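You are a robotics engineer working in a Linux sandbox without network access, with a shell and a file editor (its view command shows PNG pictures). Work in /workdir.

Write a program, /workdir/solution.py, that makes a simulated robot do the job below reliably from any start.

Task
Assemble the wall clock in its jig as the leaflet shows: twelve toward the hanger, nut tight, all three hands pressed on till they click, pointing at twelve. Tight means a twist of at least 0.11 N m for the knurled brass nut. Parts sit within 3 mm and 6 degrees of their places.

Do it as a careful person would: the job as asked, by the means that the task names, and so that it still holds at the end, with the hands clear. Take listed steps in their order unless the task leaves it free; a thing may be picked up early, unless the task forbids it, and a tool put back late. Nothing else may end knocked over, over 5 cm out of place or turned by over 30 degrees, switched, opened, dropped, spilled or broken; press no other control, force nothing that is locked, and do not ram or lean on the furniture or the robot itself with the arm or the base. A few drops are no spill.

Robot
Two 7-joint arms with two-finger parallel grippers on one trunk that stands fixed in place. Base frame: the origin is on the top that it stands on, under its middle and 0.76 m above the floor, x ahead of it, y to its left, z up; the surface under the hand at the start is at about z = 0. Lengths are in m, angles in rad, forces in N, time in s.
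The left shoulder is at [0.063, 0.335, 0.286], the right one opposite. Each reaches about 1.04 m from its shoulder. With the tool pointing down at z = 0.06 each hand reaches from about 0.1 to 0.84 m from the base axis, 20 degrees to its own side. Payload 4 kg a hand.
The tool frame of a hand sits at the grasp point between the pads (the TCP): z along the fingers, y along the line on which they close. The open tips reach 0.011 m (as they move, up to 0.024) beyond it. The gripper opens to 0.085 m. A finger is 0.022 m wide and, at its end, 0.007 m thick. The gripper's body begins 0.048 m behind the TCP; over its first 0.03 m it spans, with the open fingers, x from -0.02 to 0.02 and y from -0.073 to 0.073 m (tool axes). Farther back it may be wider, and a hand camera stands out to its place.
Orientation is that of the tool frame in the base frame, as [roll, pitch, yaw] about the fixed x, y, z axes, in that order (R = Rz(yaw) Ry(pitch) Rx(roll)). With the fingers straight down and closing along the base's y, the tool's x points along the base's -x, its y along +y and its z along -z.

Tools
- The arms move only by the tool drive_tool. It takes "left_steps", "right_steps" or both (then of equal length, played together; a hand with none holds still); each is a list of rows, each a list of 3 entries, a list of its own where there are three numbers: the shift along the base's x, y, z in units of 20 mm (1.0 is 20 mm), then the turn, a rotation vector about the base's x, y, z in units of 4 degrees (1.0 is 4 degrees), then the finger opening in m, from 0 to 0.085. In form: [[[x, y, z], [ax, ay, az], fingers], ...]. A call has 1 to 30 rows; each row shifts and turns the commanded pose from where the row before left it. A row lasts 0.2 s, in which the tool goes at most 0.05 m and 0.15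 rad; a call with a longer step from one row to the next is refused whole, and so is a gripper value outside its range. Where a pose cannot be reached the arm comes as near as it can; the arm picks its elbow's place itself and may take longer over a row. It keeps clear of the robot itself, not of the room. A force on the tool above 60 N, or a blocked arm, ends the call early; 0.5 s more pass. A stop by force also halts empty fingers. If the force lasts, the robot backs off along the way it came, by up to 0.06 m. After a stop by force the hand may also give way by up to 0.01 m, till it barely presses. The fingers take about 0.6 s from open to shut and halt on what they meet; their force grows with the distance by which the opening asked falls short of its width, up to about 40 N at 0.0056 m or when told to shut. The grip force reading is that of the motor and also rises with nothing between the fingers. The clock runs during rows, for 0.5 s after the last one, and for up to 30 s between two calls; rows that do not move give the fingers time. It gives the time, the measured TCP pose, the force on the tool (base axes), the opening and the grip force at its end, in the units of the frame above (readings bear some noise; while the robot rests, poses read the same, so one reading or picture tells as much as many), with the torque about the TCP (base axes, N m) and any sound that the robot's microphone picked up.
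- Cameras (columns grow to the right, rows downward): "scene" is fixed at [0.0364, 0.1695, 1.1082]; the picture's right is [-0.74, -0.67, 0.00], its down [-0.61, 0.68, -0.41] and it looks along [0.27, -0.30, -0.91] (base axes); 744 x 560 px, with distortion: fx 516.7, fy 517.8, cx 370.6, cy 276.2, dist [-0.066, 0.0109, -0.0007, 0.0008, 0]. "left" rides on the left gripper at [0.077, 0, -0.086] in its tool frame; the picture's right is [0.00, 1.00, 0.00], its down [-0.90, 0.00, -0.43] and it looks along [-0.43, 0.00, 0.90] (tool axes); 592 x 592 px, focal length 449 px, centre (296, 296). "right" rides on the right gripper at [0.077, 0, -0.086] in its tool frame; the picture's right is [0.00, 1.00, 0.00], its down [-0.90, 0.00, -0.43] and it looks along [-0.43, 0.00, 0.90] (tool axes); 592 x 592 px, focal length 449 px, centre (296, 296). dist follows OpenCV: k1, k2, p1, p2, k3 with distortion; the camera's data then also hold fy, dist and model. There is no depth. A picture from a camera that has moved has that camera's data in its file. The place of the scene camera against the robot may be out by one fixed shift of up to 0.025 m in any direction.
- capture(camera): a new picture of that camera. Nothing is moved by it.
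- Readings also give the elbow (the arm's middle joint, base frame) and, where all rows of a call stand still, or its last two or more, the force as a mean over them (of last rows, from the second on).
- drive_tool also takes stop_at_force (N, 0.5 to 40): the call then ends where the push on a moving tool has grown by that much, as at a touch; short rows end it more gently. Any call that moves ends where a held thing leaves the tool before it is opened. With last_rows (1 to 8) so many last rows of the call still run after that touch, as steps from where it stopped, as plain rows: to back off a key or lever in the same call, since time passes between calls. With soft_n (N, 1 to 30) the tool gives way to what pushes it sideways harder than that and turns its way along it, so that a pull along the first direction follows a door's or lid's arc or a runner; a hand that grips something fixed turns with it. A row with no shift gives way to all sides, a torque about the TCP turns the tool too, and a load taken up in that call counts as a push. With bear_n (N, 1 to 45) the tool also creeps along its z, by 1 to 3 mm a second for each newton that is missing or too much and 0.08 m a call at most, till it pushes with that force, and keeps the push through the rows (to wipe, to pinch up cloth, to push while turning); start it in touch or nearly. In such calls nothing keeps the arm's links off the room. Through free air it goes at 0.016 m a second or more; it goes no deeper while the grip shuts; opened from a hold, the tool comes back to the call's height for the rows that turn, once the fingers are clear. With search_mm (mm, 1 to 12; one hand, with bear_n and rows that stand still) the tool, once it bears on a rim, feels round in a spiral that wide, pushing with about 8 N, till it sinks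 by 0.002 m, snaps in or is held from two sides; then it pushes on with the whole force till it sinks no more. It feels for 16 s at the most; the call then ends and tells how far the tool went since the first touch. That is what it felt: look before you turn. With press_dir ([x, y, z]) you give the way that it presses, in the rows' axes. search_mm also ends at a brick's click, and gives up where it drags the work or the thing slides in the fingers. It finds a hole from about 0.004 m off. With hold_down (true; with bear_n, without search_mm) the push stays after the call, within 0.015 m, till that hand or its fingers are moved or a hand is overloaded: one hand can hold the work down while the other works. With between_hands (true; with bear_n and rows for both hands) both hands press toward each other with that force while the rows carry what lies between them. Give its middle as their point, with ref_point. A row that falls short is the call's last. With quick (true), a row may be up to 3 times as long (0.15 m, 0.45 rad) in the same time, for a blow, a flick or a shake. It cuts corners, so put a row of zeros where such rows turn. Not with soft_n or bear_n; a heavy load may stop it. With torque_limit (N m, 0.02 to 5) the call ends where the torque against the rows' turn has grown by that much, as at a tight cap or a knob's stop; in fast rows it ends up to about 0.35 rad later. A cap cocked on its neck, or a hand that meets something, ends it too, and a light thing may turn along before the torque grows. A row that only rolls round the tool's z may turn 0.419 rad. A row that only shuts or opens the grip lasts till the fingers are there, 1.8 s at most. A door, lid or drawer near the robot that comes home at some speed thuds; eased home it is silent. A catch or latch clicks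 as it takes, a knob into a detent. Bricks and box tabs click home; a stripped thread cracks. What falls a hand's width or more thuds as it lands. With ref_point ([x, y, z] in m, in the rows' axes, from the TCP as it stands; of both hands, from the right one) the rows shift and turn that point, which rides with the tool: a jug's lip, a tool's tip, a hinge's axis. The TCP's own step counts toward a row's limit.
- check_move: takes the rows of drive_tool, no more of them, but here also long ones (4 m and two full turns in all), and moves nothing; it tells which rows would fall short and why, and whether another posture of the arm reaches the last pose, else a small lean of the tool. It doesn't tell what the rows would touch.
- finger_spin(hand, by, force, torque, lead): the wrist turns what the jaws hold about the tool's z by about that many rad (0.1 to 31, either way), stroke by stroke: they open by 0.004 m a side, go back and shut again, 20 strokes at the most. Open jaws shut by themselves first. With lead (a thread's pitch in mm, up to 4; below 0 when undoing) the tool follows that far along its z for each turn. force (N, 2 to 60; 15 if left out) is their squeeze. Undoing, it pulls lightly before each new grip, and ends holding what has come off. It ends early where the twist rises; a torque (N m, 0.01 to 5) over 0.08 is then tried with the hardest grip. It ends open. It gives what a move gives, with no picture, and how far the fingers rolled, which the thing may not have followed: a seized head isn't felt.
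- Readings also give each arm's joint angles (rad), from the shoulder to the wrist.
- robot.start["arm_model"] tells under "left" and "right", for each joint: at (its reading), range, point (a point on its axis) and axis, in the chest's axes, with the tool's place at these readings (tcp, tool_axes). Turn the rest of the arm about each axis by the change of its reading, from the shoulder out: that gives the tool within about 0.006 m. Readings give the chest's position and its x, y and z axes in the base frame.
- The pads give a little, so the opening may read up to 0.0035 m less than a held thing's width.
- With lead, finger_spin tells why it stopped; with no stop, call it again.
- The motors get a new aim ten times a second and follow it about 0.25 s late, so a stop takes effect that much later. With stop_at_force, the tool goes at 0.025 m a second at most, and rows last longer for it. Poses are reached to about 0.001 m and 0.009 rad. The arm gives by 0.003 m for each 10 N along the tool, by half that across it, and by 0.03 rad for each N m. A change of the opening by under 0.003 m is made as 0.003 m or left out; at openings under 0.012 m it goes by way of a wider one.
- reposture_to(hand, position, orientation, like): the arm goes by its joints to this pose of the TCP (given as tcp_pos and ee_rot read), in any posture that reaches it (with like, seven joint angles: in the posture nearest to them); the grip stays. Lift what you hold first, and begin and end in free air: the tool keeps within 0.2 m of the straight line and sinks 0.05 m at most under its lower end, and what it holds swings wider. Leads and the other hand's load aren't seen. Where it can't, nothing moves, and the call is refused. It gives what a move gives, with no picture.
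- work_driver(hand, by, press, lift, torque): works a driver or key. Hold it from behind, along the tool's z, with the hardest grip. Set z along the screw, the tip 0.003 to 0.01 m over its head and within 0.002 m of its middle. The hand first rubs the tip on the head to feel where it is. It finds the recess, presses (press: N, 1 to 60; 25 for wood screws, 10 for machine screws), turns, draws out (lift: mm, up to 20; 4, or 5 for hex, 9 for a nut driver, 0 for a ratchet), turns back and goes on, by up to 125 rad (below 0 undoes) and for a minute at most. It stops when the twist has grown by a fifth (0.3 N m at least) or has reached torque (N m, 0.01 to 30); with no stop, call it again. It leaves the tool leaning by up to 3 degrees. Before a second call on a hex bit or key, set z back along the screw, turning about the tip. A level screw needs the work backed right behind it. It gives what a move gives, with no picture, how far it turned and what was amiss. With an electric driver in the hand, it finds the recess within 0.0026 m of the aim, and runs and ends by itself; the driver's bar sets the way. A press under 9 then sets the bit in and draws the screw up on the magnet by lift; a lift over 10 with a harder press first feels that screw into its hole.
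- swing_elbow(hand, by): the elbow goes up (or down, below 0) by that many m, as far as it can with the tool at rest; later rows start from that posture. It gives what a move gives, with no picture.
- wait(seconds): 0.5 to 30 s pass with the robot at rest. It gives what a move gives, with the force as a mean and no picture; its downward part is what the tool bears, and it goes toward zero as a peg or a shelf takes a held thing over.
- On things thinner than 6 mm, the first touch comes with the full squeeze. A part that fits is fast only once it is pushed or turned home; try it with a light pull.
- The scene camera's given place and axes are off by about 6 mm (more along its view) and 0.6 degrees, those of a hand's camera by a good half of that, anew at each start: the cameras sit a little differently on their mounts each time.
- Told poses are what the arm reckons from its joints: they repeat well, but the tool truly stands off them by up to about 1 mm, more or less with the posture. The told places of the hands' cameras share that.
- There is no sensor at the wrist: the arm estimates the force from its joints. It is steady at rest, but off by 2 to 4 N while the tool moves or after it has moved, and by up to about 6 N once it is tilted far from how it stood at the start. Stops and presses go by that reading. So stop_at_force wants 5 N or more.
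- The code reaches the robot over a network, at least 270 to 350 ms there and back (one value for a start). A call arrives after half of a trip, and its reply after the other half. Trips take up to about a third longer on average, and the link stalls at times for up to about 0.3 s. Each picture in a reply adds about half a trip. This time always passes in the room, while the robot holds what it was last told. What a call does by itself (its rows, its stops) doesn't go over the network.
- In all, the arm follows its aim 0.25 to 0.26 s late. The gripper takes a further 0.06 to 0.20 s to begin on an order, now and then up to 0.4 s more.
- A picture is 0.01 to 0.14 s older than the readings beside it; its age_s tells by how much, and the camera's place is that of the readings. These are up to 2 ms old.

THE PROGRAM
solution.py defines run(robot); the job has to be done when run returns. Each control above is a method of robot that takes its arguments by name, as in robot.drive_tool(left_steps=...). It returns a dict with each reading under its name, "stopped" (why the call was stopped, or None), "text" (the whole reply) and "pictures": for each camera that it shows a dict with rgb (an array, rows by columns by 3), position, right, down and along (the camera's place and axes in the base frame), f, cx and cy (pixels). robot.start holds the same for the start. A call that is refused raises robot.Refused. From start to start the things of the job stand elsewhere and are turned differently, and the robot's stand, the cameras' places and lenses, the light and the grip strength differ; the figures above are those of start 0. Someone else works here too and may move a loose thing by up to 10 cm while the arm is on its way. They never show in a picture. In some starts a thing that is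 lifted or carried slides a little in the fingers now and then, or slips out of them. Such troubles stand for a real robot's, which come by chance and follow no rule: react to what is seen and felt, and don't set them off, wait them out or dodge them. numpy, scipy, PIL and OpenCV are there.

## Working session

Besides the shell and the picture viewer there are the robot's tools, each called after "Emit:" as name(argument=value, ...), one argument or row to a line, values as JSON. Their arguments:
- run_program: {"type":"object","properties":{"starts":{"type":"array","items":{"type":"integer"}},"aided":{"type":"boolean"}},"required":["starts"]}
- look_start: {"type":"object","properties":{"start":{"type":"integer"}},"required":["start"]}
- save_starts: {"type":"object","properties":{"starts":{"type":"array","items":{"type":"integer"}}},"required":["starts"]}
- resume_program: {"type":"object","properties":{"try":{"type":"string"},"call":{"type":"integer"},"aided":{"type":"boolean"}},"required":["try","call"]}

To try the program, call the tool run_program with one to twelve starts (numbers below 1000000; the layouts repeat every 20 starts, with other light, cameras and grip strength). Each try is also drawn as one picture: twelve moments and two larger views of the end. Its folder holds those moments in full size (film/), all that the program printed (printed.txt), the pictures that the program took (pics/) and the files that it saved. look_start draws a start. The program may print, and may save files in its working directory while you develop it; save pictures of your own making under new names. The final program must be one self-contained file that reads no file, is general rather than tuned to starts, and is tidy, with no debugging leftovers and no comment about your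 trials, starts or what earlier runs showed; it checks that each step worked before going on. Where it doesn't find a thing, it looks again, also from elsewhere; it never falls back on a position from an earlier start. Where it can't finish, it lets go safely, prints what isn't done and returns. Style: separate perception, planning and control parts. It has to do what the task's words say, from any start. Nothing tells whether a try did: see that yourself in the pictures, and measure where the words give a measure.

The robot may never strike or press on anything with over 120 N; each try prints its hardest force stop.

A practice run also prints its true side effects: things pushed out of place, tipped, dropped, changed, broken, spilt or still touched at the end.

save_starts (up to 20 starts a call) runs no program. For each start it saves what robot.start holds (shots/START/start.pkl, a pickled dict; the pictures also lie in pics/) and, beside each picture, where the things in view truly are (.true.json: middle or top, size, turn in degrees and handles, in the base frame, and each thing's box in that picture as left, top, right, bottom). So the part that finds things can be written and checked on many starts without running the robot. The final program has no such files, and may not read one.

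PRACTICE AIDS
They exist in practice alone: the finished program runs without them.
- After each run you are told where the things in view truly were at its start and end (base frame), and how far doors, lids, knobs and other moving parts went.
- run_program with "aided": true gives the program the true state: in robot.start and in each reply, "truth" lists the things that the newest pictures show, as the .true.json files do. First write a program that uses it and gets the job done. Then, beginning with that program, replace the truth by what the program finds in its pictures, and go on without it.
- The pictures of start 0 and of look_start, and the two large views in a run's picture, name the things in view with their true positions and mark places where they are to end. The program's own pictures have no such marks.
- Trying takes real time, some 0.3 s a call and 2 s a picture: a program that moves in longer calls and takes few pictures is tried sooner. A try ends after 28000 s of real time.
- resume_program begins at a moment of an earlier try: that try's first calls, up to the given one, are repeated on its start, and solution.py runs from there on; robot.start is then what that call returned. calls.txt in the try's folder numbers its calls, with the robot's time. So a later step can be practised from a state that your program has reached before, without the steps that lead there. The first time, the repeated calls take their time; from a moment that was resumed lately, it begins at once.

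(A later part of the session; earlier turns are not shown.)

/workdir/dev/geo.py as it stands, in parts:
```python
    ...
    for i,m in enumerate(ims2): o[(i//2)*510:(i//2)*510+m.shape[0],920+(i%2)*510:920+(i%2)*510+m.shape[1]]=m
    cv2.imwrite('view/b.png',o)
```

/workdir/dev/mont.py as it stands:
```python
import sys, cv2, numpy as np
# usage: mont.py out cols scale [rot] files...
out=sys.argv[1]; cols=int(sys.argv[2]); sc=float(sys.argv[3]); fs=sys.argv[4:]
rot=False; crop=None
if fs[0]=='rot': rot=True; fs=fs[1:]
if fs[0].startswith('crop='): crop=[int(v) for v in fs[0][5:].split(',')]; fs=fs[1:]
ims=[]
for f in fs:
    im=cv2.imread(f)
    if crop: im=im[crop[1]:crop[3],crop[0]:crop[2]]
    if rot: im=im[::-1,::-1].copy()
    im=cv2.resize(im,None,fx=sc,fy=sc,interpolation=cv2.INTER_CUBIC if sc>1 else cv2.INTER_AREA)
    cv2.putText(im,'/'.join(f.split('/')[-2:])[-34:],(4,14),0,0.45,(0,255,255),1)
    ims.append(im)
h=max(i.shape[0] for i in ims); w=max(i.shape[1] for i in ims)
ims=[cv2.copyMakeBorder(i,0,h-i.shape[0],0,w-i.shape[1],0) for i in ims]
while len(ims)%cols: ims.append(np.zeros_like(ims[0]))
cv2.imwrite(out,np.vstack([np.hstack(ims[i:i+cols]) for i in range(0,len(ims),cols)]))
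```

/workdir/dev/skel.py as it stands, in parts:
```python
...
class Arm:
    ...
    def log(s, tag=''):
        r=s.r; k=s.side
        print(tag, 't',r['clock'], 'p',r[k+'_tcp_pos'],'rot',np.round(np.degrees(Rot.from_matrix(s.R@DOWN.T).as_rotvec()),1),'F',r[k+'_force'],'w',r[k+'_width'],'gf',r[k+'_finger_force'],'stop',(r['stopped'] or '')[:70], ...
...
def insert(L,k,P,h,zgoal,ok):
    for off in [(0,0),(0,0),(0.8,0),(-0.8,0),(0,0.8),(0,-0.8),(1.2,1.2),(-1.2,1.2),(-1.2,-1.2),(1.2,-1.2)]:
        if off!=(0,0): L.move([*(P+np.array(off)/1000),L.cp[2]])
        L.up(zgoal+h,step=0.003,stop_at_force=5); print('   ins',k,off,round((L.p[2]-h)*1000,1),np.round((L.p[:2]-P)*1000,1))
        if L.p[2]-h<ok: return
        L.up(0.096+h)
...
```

View /workdir/view/a.png

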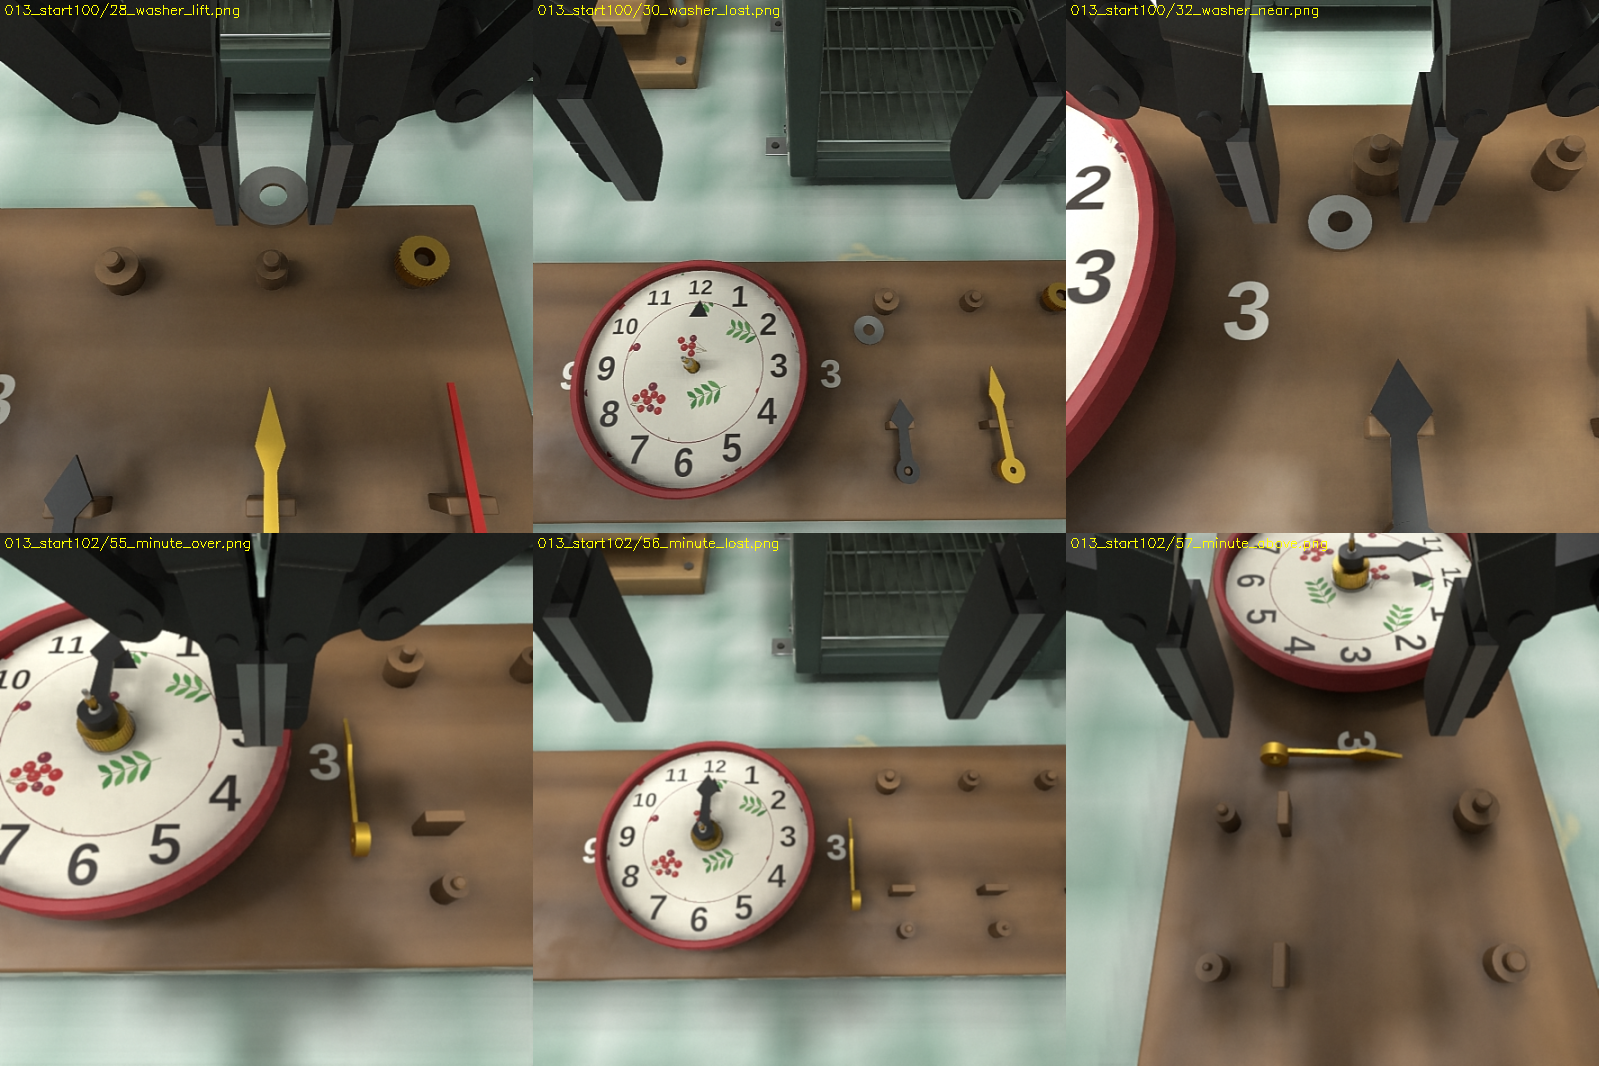

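```bash
cd /workdir; cat > dev/cal_test.py <<'EOF'
import pickle,numpy as np,cv2,sys,glob
from scipy.spatial.transform import Rotation as Rot
from scipy.optimize import least_squares
np.set_printoptions(precision=3,suppress=True,linewidth=200)
def frame(p,R):
    T=np.eye(4); T[:3,:3]=R; T[:3,3]=p; return T
def twist(x): return frame(x[:3],Rot.from_rotvec(x[3:]).as_matrix())
CA=np.radians(25.48)
M0=frame([0.077,0,-0.0864],np.array([[0,1,0],[-np.cos(CA),0,-np.sin(CA)],[-np.sin(CA),0,np.cos(CA)]]).T)
def load(run):
    L=pickle.load(open(run+'/log.pkl','rb'))
    for d in L:
        p=d['pic']; d['cam']=frame(p['position'],Rot.from_matrix(np.array([p['right'],p['down'],p['along']]).T).as_matrix()); d['tcp']=frame(d['p'],d['R'])
        d['file']=run+'/'+d['name']+'.png'
    b=np.mean([d['cam'][:3,3]-(d['tcp']@M0)[:3,3] for d in L],0)
    for d in L:
        d['camb']=d['cam'].copy(); d['camb'][:3,3]-=b; d['camt']=d['tcp']@M0
        A,B=d['camb'],d['camt']; d['cama']=frame((A[:3,3]+B[:3,3])/2,Rot.from_matrix([A[:3,:3],B[:3,:3]]).mean().as_matrix())
    return L,b
def proj(P,C):
    q=(P-C[:3,3])@C[:3,:3]; return q[...,:2]/q[...,2:]*449.3+295.5
def back(uv,C,z):
    r=np.c_[(uv-295.5)/449.3,np.ones(len(uv))]@C[:3,:3].T; return C[:3,3]+r*((z-C[2,3])/r[:,2:])
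def rect(im,C,c,z,half,res):
    g=np.arange(-half,half+1e-9,res); X,Y=np.meshgrid(c[0]+g,c[1]+g)
    uv=proj(np.stack([X,Y,np.full_like(X,z)],-1),C).astype(np.float32)
    return cv2.remap(im,uv[...,0],uv[...,1],cv2.INTER_LINEAR)
def calib(L,key,z=0.055,verbose=True):
    V=[d for d in L if d['name'].endswith('cal')]
    D=np.array(V[0]['truth']['berry clock dial']['centre'][:2]); x=np.zeros(6); res=0.0004; half=0.08
    ims=[cv2.cvtColor(cv2.imread(d['file']),cv2.COLOR_BGR2GRAY) for d in V]
    for it in range(2):
        C=[d[key]@twist(x) for d in V]
        R=[rect(im,c,D,z,half,res) for im,c in zip(ims,C)]
        R=[cv2.GaussianBlur(r.astype(np.float32),(0,0),1.0)/(cv2.GaussianBlur(r.astype(np.float32),(0,0),14)+10) for r in R]
        R=[np.clip(r*150,0,255).astype(np.uint8) for r in R]
        mask=np.zeros_like(R[0]); cv2.circle(mask,(200,200),int(0.058/res),255,-1); cv2.circle(mask,(200,200),int(0.012/res),0,-1)
        p0=cv2.goodFeaturesToTrack(R[0],80,0.05,12,mask=mask,blockSize=9)
        U=[];OK=[]
        for r,c in zip(R,C):
            p,st,err=cv2.calcOpticalFlowPyrLK(R[0],r,p0,None,winSize=(21,21),maxLevel=3 if it==0 else 1)
            p=p[:,0]; P=np.c_[D-half+p*res,np.full(len(p),z)]; uv=proj(P,c); U.append(uv)
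            OK.append((st[:,0]>0)&(err[:,0]<12)&(uv.min(1)>15)&(uv.max(1)<577))
        OK=np.array(OK)
        def resid(x):
            P=np.array([back(u,d[key]@twist(x),z)[:,:2] for u,d in zip(U,V)])
            m=(P*OK[...,None]).sum(0)/np.maximum(OK.sum(0),1)[:,None]
            return ((P-m)*OK[...,None])*1000
        s=least_squares(lambda x:resid(x).ravel(),x,x_scale=[1e-3]*3+[5e-3]*3,loss='soft_l1',f_scale=0.2); x=s.x
        r=resid(x); OK&=np.linalg.norm(r,axis=2)<1.0
    r=resid(x); mean=r.sum(1)/OK.sum(1)[:,None]
    if verbose: print(key,'mount',x[:3]*1000,np.degrees(x[3:]),'n',OK.sum(1),'rms %.3f'%np.sqrt((r**2).sum()/OK.sum()/2),'view means rms %.3f'%np.sqrt((mean**2).mean()))
    return x
if __name__=='__main__':
    for run in sorted(glob.glob('runs/013*')):
        L,b=load(run); print(run,'b',b*1000)
        for key in ['camt','camb','cama']: calib(L,key)
EOF
python dev/cal_test.py; R=runs/013_start113; python dev/mont.py view/a.png 4 0.67 rot $R/0[0-9]*.png $R/1[01]*.png
```

```text
runs/013_start100 b [-1.366 -0.95  -0.056]
camt mount [3.727 0.153 4.322] [-0.401 -0.454  0.334] n [69 57 64 68 69 69] rms 0.192 view means rms 0.176
camb mount [2.242 0.222 4.385] [-0.259  0.008  0.463] n [68 56 62 67 68 68] rms 0.076 view means rms 0.061
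cama mount [2.958 0.158 4.367] [-0.331 -0.214  0.388] n [74 62 69 72 74 74] rms 0.114 view means rms 0.103
runs/013_start102 b [-0.478  1.007 -0.112]
camt mount [-2.267 -0.638  3.442] [0.561 0.4   0.618] n [66 60 62 68 68 68] rms 0.343 view means rms 0.327
camb mount [-0.953 -2.739  3.535] [ 0.102 -0.014  0.523] n [63 55 59 63 63 63] rms 0.071 view means rms 0.052
cama mount [-1.51  -1.792  3.567] [0.299 0.178 0.525] n [66 58 61 65 66 66] rms 0.164 view means rms 0.152
runs/013_start103 b [-0.319  1.045 -0.089]
camt mount [ 2.135  4.032 -0.115] [ 0.267 -0.039  0.562] n [67 55 64 65 67 67] rms 0.165 view means rms 0.135
camb mount [2.712 2.638 0.252] [ 0.014 -0.099  0.459] n [66 54 63 64 66 66] rms 0.126 view means rms 0.120
cama mount [2.393 3.391 0.085] [ 0.156 -0.061  0.493] n [67 55 63 64 67 67] rms 0.115 view means rms 0.098
runs/013_start113 b [ 0.027 -1.676 -0.216]
camt mount [-1.356 -1.707 -7.107] [ 0.046 -0.146  0.314] n [69 62 66 67 69 69] rms 0.205 view means rms 0.188
camb mount [-1.384 -1.715 -7.816] [ 0.124 -0.211  0.336] n [66 61 63 64 66 66] rms 0.097 view means rms 0.079
cama mount [-1.36  -1.748 -7.458] [ 0.073 -0.181  0.335] n [68 62 66 66 68 68] rms 0.137 view means rms 0.122
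```

View /workdir/view/a.png

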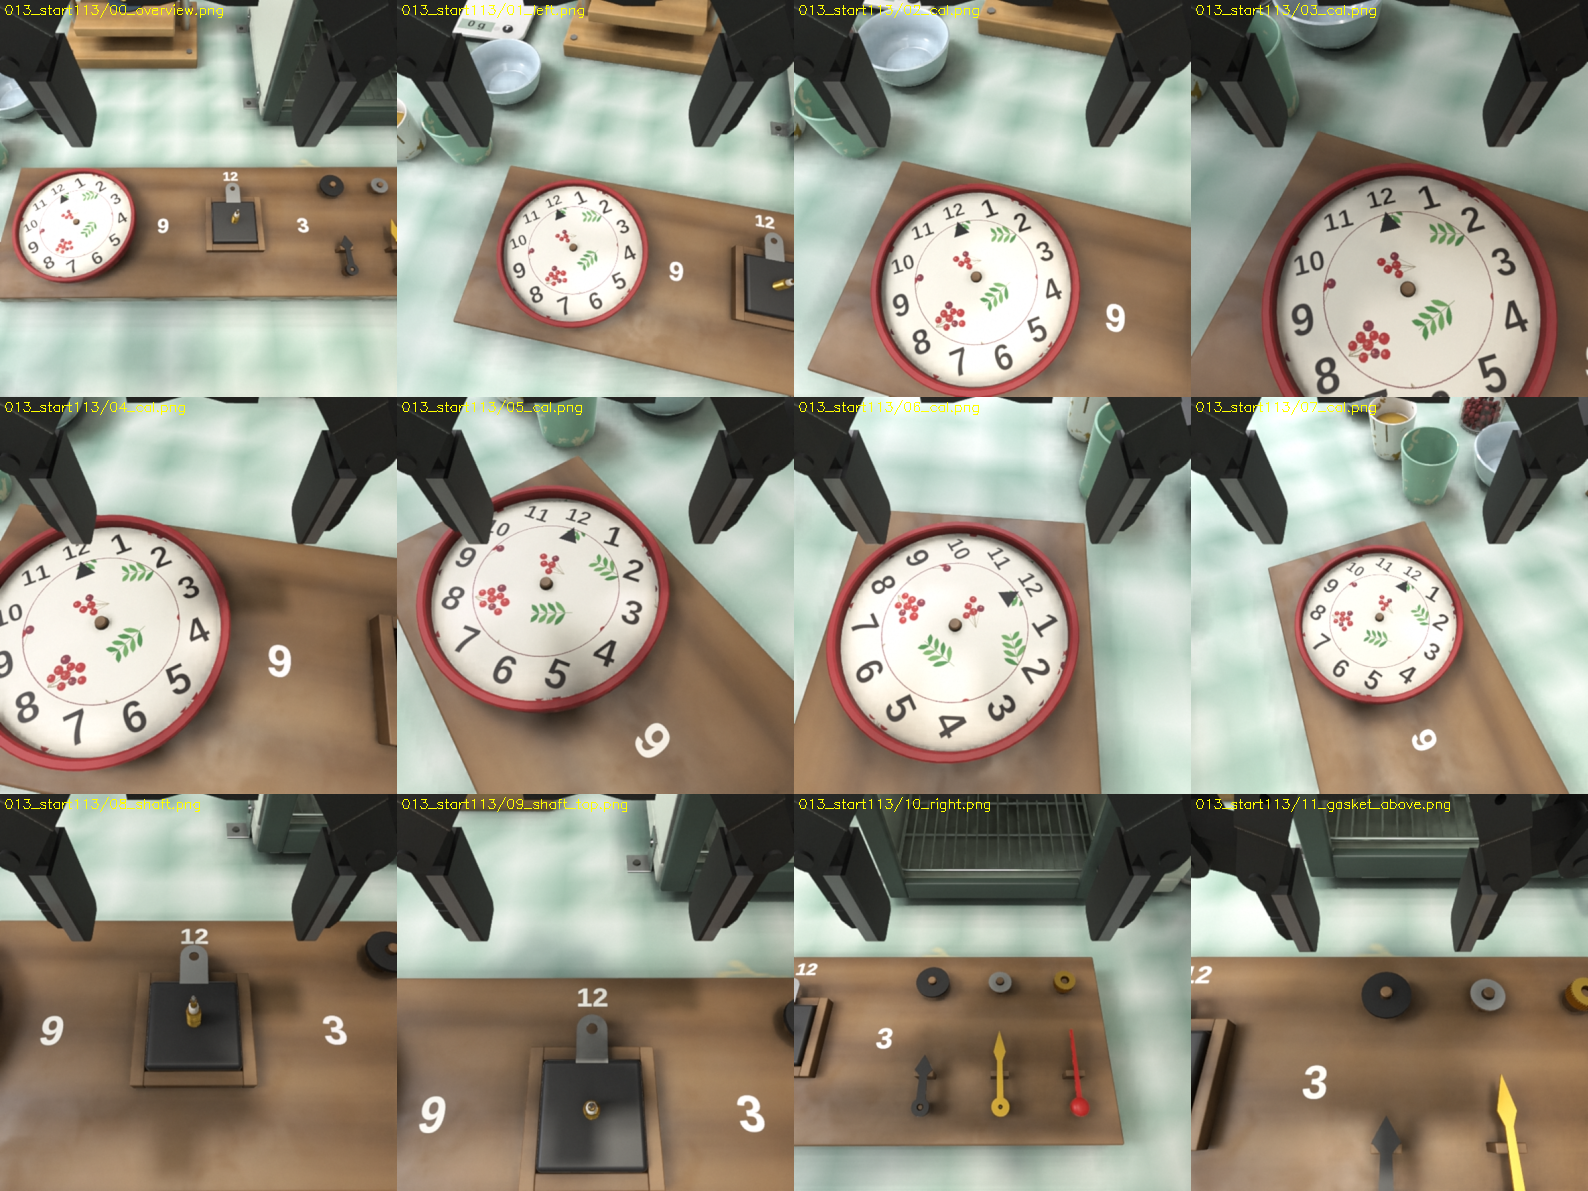

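```bash
cd /workdir; cat > dev/geo2.py <<'EOF'
import sys; sys.path.insert(0,'dev')
from cal_test import *
def getrun(run):
    L,b=load(run); x=calib(L,'camb',verbose=False)
    for d in L: d['C']=d['camb']@twist(x)
    return {d['name']:d for d in L},x
def plane(d,o,a,b,ra,rb,res=0.0001,tick=0.005,gamma=0.7):
    A,Bv=np.meshgrid(np.arange(ra[0],ra[1],res),np.arange(rb[1],rb[0],-res))
    P=np.array(o)+A[...,None]*np.array(a)+Bv[...,None]*np.array(b)
    uv=proj(P,d['C']).astype(np.float32)
    im=cv2.remap(cv2.imread(d['file']),uv[...,0],uv[...,1],cv2.INTER_CUBIC)
    im=(255*(im/255.)**gamma).astype(np.uint8); g=im.copy()
    for t in np.arange(np.ceil(rb[0]/tick-1e-6)*tick,rb[1],tick):
        r=int(round((rb[1]-t)/res)); cv2.line(g,(0,r),(im.shape[1],r),(0,255,0),1); cv2.putText(im,'%.0f'%(t*1000),(2,r-2),0,0.4,(255,255,0),1)
    for t in np.arange(np.ceil(ra[0]/tick-1e-6)*tick,ra[1],tick):
        r=int(round((t-ra[0])/res)); cv2.line(g,(r,0),(r,im.shape[0]),(0,255,0),1); cv2.putText(im,'%.0f'%(t*1000),(r+2,12),0,0.4,(255,255,0),1)
    return cv2.addWeighted(im,0.75,g,0.25,0)
def stack(ims,axis=0):
    h=max(i.shape[0] for i in ims); w=max(i.shape[1] for i in ims)
    if axis==0: return np.vstack([cv2.copyMakeBorder(i,0,4,0,w-i.shape[1],0) for i in ims])
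    return np.hstack([cv2.copyMakeBorder(i,0,h-i.shape[0],0,4,0) for i in ims])
if __name__=='__main__':
    V,x=getrun('runs/013_start113'); B=np.array([0.305,0.03,0])
    ims=[plane(V[n],B+[-0.062,y,0.06],[1,0,0],[0,1,0],[-0.01,0.07],[-0.011,0.011],res=0.00007) for n,y in [('43_hour_above',-0.135),('51_minute_above',-0.199),('59_second_above',-0.262)]]
    V2,x=getrun('runs/013_start102')
    ims.append(plane(V2['58_minute_near'],[0.2145,0.027,0.047],[1,0,0],[0,1,0],[-0.01,0.07],[-0.008,0.008],res=0.00007))
    cv2.imwrite('view/a.png',stack(ims))
    cv2.imwrite('view/b.png',stack([plane(V['09_shaft_top'],B+[0,0,0.057],[0,-1,0],[1,0,0],[-0.04,0.04],[-0.04,0.06],res=0.00011),plane(V['03_cal'],B+[0,0.2,0.055],rz35[:,1]*-1,rz35[:,0],[-0.03,0.08],[-0.02,0.08],res=0.00011) if (rz35:=Rot.from_rotvec([0,0,np.radians(35)]).as_matrix()) is not None else 0],1))
EOF
python dev/geo2.py
```

```text
(no output)
```

View /workdir/view/a.png

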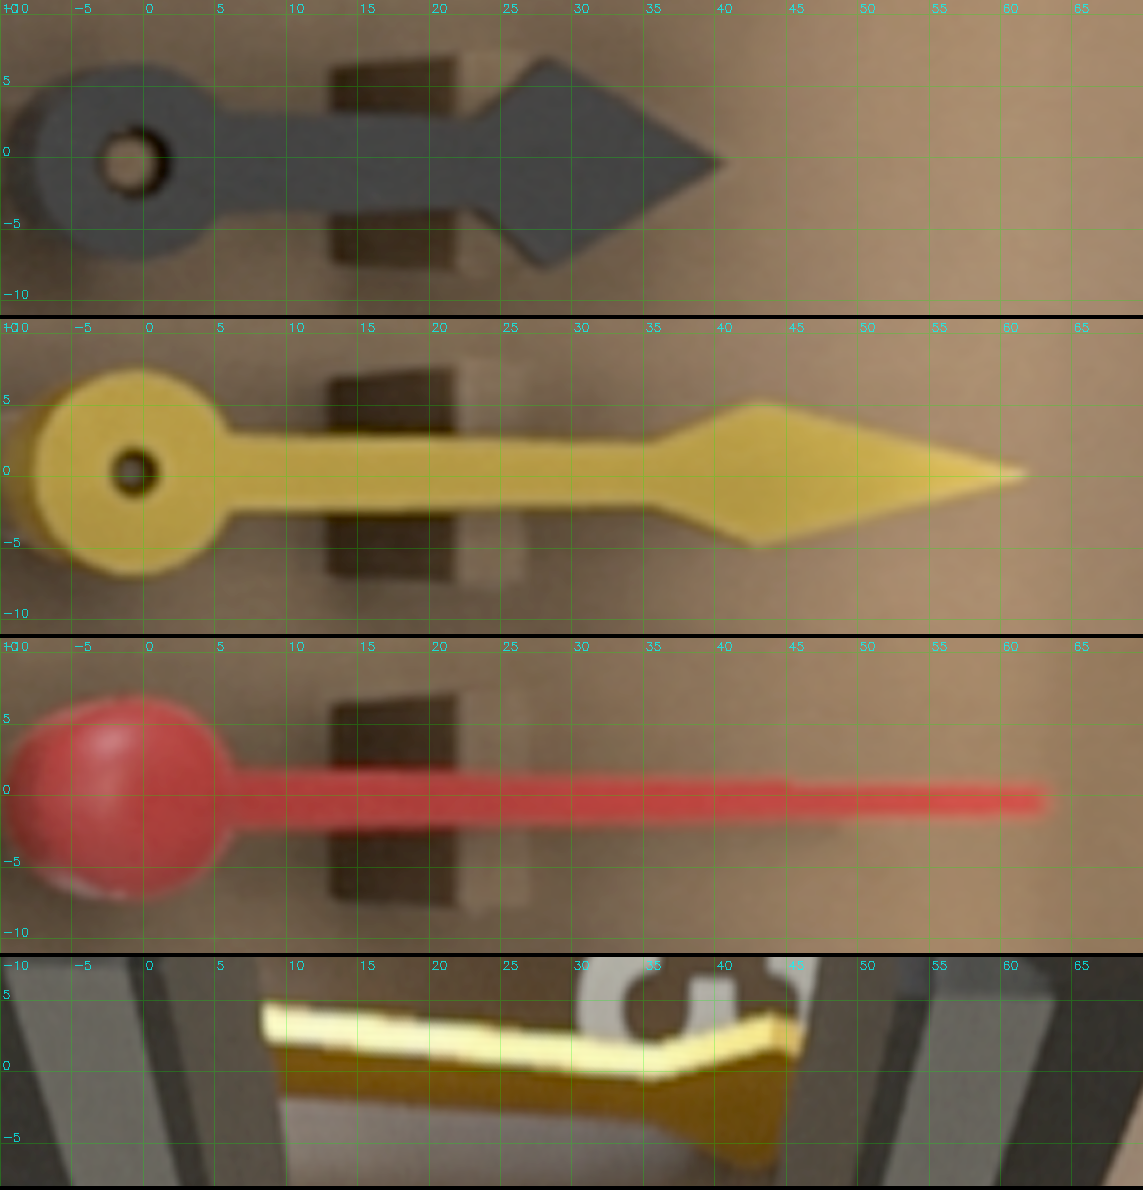

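View /workdir/view/b.png

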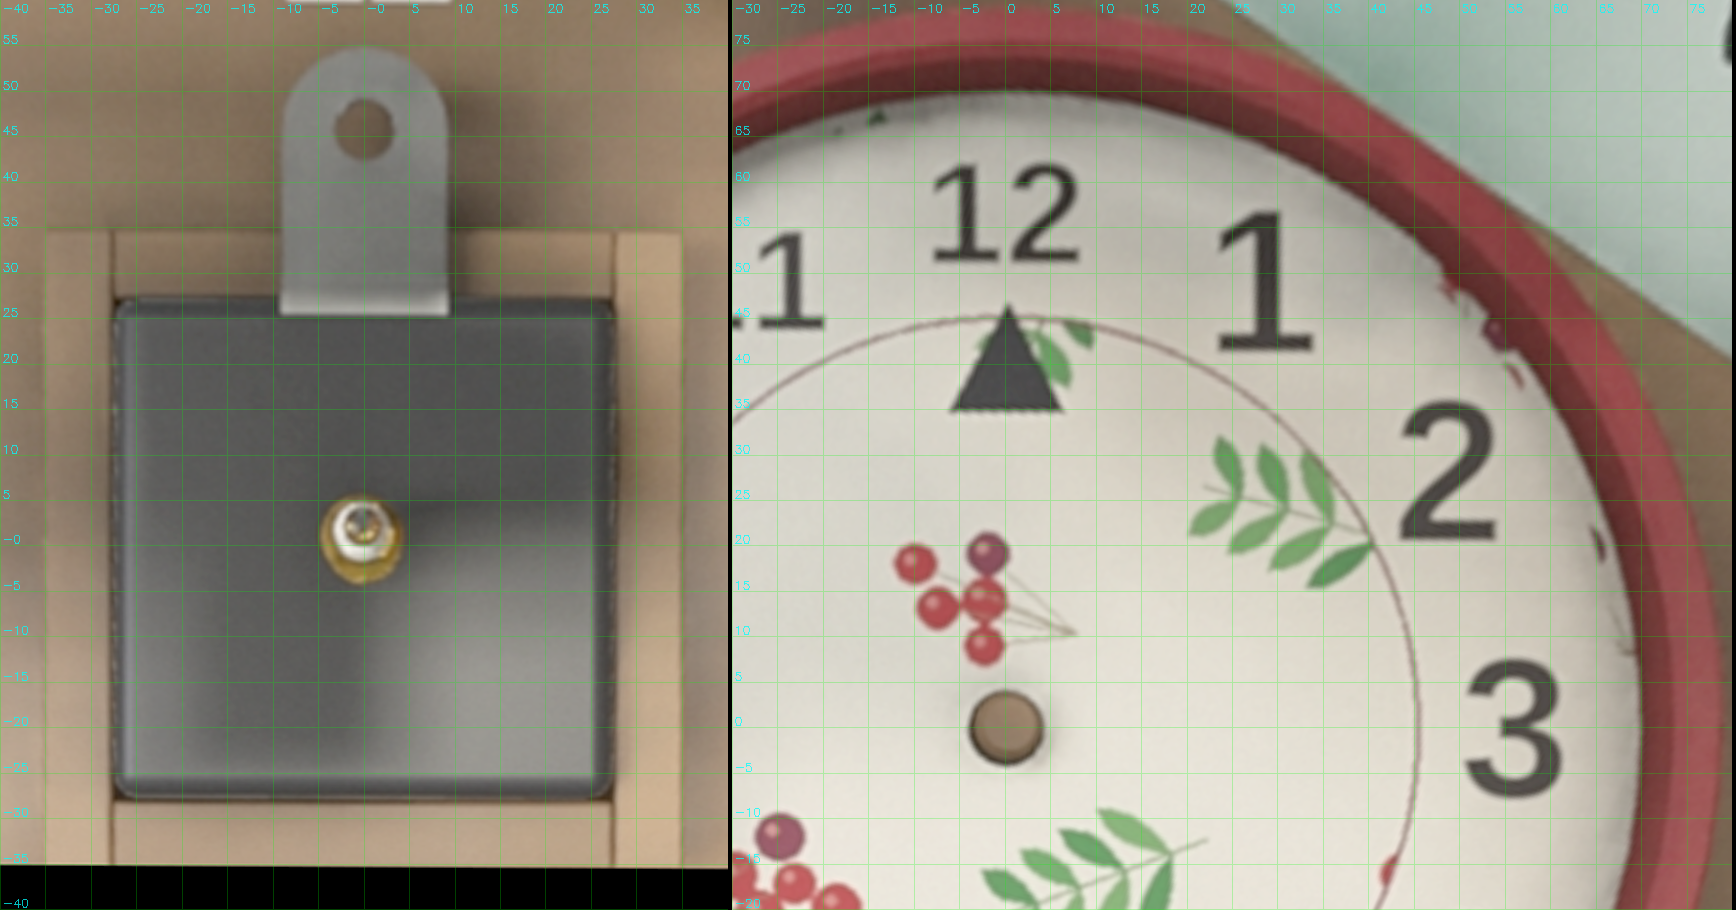

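```bash
cd /workdir; ls; ls dev runs; cat dev/skel.py
```

```text
dev
pics
runs
shots
solution.py
start0
view
dev:
aid1.py
aid2.py
aid3.py
aid4.py
ba0.py
ba1.py
base.py
base2.py
cal_test.py
geo.py
geo2.py
mont.py
mount1_cam.npy
mount1_tcp.npy
skel.py

runs:
002_start9
003_start1
004_start1
005_start2
006_start0
007_start1
008_start1
009_start1
010_start1
011_start1
012_start100
012_start101
012_start102
012_start103
012_start105
012_start113
013_start100
013_start102
013_start103
013_start113
import numpy as np, cv2, pickle
from scipy.spatial.transform import Rotation as Rot
np.set_printoptions(suppress=True,linewidth=200,precision=4)
DOWN = np.diag([-1.0, 1.0, -1.0])
def rz(a): return Rot.from_rotvec([0,0,a]).as_matrix()
def ry(a): return Rot.from_rotvec([0,a,0]).as_matrix()
def tip(w): return 0.0104+np.sqrt(0.0575**2-(0.037-(0.085-w)/2)**2)-0.044
NAMES={'gasket':'rubber gasket','dial':'berry clock dial','washer':'steel washer','nut':'knurled brass nut','hour':'hour hand','minute':'minute hand','second':'second hand'}
HUB={'hour':0.0175,'minute':0.028,'second':0.0285}
KNOWN={}; LOG=[]
def note(r,tag):
    for t in r.get('truth') or []:
        n=t['name']
        if 'foot_top_z' not in t: continue
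        s=(t['centre'],t['yaw'],t['tilt'],t['foot_top_z']); o=KNOWN.get(n)
        if o is None or np.abs(np.array(o['centre'])-t['centre']).max()>0.0015 or abs(o['yaw']-t['yaw'])>1.5 or abs(o['tilt']-t['tilt'])>1.5:
            if o is not None: print('      >>',tag,n,*s)
            KNOWN[n]=t
class Arm:
    def __init__(s, robot, side):
        s.robot=robot; s.side=side; s.r=robot.start; s.w=min(0.085,robot.start[side+'_width']); s.reset()
    def reset(s): s.cp=s.p; s.cR=s.R; s.n=1
    @property
    def p(s): return np.array(s.r[s.side+'_tcp_pos'])
    @property
    def R(s): return Rot.from_euler('xyz', s.r[s.side+'_ee_rot']).as_matrix()
    @property
    def F(s): return np.array(s.r[s.side+'_force'])
    @property
    def width(s): return s.r[s.side+'_width']
    def extra(s): return [l for l in s.r['text'].split('\n') if not l.startswith(('left_','right_','chest','clock','left joints','right joints','stopped'))]
    def log(s, tag=''):
        r=s.r; k=s.side
        print(tag, 't',r['clock'], 'p',r[k+'_tcp_pos'],'rot',np.round(np.degrees(Rot.from_matrix(s.R@DOWN.T).as_rotvec()),1),'F',r[k+'_force'],'w',r[k+'_width'],'gf',r[k+'_finger_force'],'stop',(r['stopped'] or '')[:70], s.extra())
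    def call(s,name,**kw):
        s.r=getattr(s.robot,name)(**kw); s.reset(); return s.r
    def drive(s, rows, **kw):
        s.r=s.robot.drive_tool(**{s.side+'_steps':rows}, **kw); s.w=rows[-1][2]
        vertical=all(abs(r[0][0])+abs(r[0][1])<1e-6 for r in rows)
        for a,b,c in rows:
            s.cp=s.cp+np.array(a)*0.02; s.cR=Rot.from_rotvec(np.radians(4)*np.array(b)).as_matrix()@s.cR
        ex=[l for l in s.extra() if 'snap' not in l]
        if ex or (s.r['stopped'] and 'as much as was asked' not in s.r['stopped']): print('   !!',s.r['clock'],s.r['stopped'],ex,s.p)
        if s.r['stopped'] and vertical: s.cp[2]=s.p[2]
        elif s.r['stopped'] or 'out of reach' in s.r['text']: s.reset()
        elif np.linalg.norm(np.sum([r[0] for r in rows],0))>0.06 and np.linalg.norm(s.F)<5:
            s.n=min(s.n+1,8); s.cp=s.cp+(s.p-s.cp)/s.n
            s.cR=Rot.from_rotvec(Rot.from_matrix(s.R@s.cR.T).as_rotvec()/s.n).as_matrix()@s.cR
        return s.r
    def move(s, p=None, R=None, w=None, step=0.04, turn=0.13, hold=0, **kw):
        p=s.cp if p is None else np.array(p); R=s.cR if R is None else R; w=s.w if w is None else w
        d=p-s.cp; rv=Rot.from_matrix(R@s.cR.T).as_rotvec()
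        n=max(1,int(np.ceil(np.linalg.norm(d)/step)),int(np.ceil(np.linalg.norm(rv)/turn)))
        rows=[[(d/n/0.02).tolist(),(np.degrees(rv)/n/4).tolist(),w]]*n+[[[0,0,0],[0,0,0],w]]*hold
        while rows:
            s.drive(rows[:30],**kw); rows=rows[30:]
            if s.r['stopped']: break
        return s.r
    def up(s,z,**kw): return s.move([*s.cp[:2],z],**kw)
    def grip(s,w): return s.drive([[[0,0,0],[0,0,0],w]]*2)
    def snap(s, name):
        r=s.robot.capture(camera=s.side); pic=dict(r['pictures'][s.side])
        name='%02d_%s'%(len(LOG),name)
        cv2.imwrite(name+'.png',pic.pop('rgb')[:,:,::-1])
        LOG.append(dict(name=name,pic=pic,p=s.p,R=s.R,cp=s.cp,truth={t['name']:t for t in r.get('truth') or []},w=s.width,q=s.r[s.side+'_joint angles'],elbow=s.r[s.side+'_elbow']))
        pickle.dump(LOG,open('log.pkl','wb')); note(r,name)
def where(k):
    t=KNOWN[NAMES[k]]; a=np.radians(t['yaw']+90); c=np.array(t['centre'][:2])
    return c-HUB.get(k,0)*np.array([np.cos(a),np.sin(a)]),a,t['foot_top_z'][0]
def pick(L,k,dz,dia,wgrip):
    for attempt in range(3):
        c,a,z=where(k); a=a if k in HUB or k=='dial' else 0.0
        off=0.072*np.array([np.sin(a),-np.cos(a)]) if k=='dial' else 0
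        L.up(max(L.cp[2],0.135)); L.move([*(c+off),0.135],rz(a)@DOWN,w=0.085 if k=='dial' else 0.06); L.snap(k+'_above')
        c2,a2,z=where(k)
        if np.linalg.norm(c2-c)>0.003: print('MOVED',k,c,c2); continue
        L.move([*(c+off),z+dz+tip(dia)+0.016],w=dia+0.016); L.snap(k+'_near')
        c2,a2,z=where(k)
        if np.linalg.norm(c2-c)>0.003: print('MOVED late',k,c,c2); continue
        L.up(z+dz+tip(dia),step=0.005,stop_at_force=8)
        L.grip(wgrip); L.log(k+' gripped'); L.snap(k+'_grip')
        h=L.p[2]-z
        L.up(L.cp[2]+0.012,step=0.004); L.up(0.098+h); L.snap(k+'_lift')
        if L.width>dia-0.004: return h
        L.log('LOST'); L.grip(0.06); L.up(0.25); L.snap(k+'_lost')
    raise SystemExit
def inhand(L,k,B):
    t=LOG[-1]['truth'].get(NAMES[k])
    if t is None: return B
    a=np.radians(t['yaw']+90); c=np.array(t['centre'][:2])-HUB.get(k,0)*np.array([np.cos(a),np.sin(a)])
    print('   in hand',k,np.round((c-L.p[:2])*1000,1),t['yaw'],t['tilt'],np.round((t['foot_top_z'][0]-L.p[2])*1000,1),L.width)
    return c-L.p[:2]
def insert(L,k,P,h,zgoal,ok):
    for off in [(0,0),(0,0),(0.8,0),(-0.8,0),(0,0.8),(0,-0.8),(1.2,1.2),(-1.2,1.2),(-1.2,-1.2),(1.2,-1.2)]:
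        if off!=(0,0): L.move([*(P+np.array(off)/1000),L.cp[2]])
        L.up(zgoal+h,step=0.003,stop_at_force=5); print('   ins',k,off,round((L.p[2]-h)*1000,1),np.round((L.p[:2]-P)*1000,1))
        if L.p[2]-h<ok: return
        L.up(0.096+h)
def fk(start,side,q):
    m=start['arm_model'][side]; p=np.array(m['tcp']); R=np.array(m['tool_axes']).T
    for a,o,d in reversed(list(zip(m['axis'],m['point'],np.array(q)-m['at']))):
        T=Rot.from_rotvec(np.array(a)*d).as_matrix(); p=o+T@(p-o); R=T@R
    C=np.array(start['chest axes']).T
    return start['chest position']+C@p, C@R
def run(robot):
    try: job(robot)
    except SystemExit: print('GAVE UP')
def job(robot):
    note(robot.start,'start')
    L=Arm(robot,'left'); A=Arm(robot,'right')
    q=np.array(robot.start['right_joint angles']); q[1]=0.1*np.sign(q[1]); q[2]=q[0]-0.12; q[3:6]=1.0,0,1.55
    p,R=fk(robot.start,'right',q)
    A.call('reposture_to',hand='right',position=p.tolist(),orientation=Rot.from_matrix(R).as_euler('xyz').tolist(),like=q.tolist()); A.log('stow'); print(q,A.r['right_joint angles'],A.r['right_elbow'])
    L.call('reposture_to',hand='left',position=[0.25,0.08,0.32],orientation=[np.pi,0,np.pi],like=[0.8,0.2,0,1.6,0,1.3,2.3]); L.log('left'); L.snap('overview')
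    B=np.array(KNOWN['clock movement']['centre'])[:2]-[0.013,0]; print('B',B)
    L.move([B[0],B[1]+0.18,0.26],rz(0.2)@DOWN); L.snap('left')
    D=where('dial')[0]
    for dx,dy,z,yaw in [(0.04,0,0.19,15),(0.05,0.03,0.13,20),(0.03,-0.05,0.13,10),(0.02,-0.02,0.13,55),(0.02,0.02,0.14,95),(0.0,-0.02,0.22,70)]:
        L.move([D[0]+dx,D[1]+dy,z],rz(np.radians(yaw))@DOWN); L.snap('cal')
    L.move([B[0]+0.02,B[1],0.135],DOWN); L.snap('shaft')
    L.move([B[0]+0.07,B[1],0.135],DOWN); L.snap('shaft_top')
    L.move([B[0],B[1]-0.19,0.22],DOWN); L.snap('right')
    for k,dz,dia,wg,zgoal,ok in [('gasket',-0.001,0.032,0.028,0.0575,0.062),('dial',0.005,0.006,0,0.057,0.064),('washer',-0.001,0.022,0.0,0.064,0.07),('nut',0.002,0.02,0,0.066,0.0755),
                        ('hour',0.0012,0.014,0,0.073,0.081),('minute',0.0012,0.014,0,0.079,0.087),('second',0.0012,0.014,0,0.085,0.0895)]:
        for attempt in range(3):
            h=pick(L,k,dz,dia,wg)
            P=B+([0,-0.072] if k=='dial' else 0)
            L.move([*P,0.098+h],DOWN,step=0.03); L.snap(k+'_over')
            if L.width>dia-0.004 and np.linalg.norm(L.cp[:2]-P)<0.003: break
            L.log('LOST in carry'); L.grip(0.085); L.up(0.25); L.snap(k+'_lost')
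        else: raise SystemExit
        e=inhand(L,k,B)
        if np.linalg.norm(P+e-B)>0.0015: P=B-e; L.move([*P,L.cp[2]]); L.snap(k+'_over2')
        insert(L,k,P,h,zgoal,ok); L.snap(k+'_in')
        if k=='nut':
            for i in range(5):
                L.call('finger_spin',hand='left',by=[25,9,9,9,9][i],lead=1.0,torque=0.15); L.log('spin'); L.snap('nut_spin')
                if L.r['stopped'] or 'twist' in L.r['text'] or i and abs(zl-L.p[2])<0.0003: break
                zl=L.p[2]
            L.w=L.width
        else: L.grip(dia+0.01 if k!='dial' else 0.022)
        if k in HUB:
            L.move([*B,0.1+tip(0.01)]); L.snap(k+'_loose')
            L.grip(0.008 if k!='second' else 0); 
            if k!='second': L.w=L.width
            L.up(zgoal+0.003+tip(0.01),step=0.003,stop_at_force=5); L.log('touch')
            L.up(L.cp[2]-0.016,step=0.001,stop_at_force=24); L.log('press')
        L.up(0.135); L.move([B[0]+0.02,B[1],0.135],DOWN,w=0.06); L.snap(k+'_done')
    L.move([*B,0.25]); L.snap('end')
```

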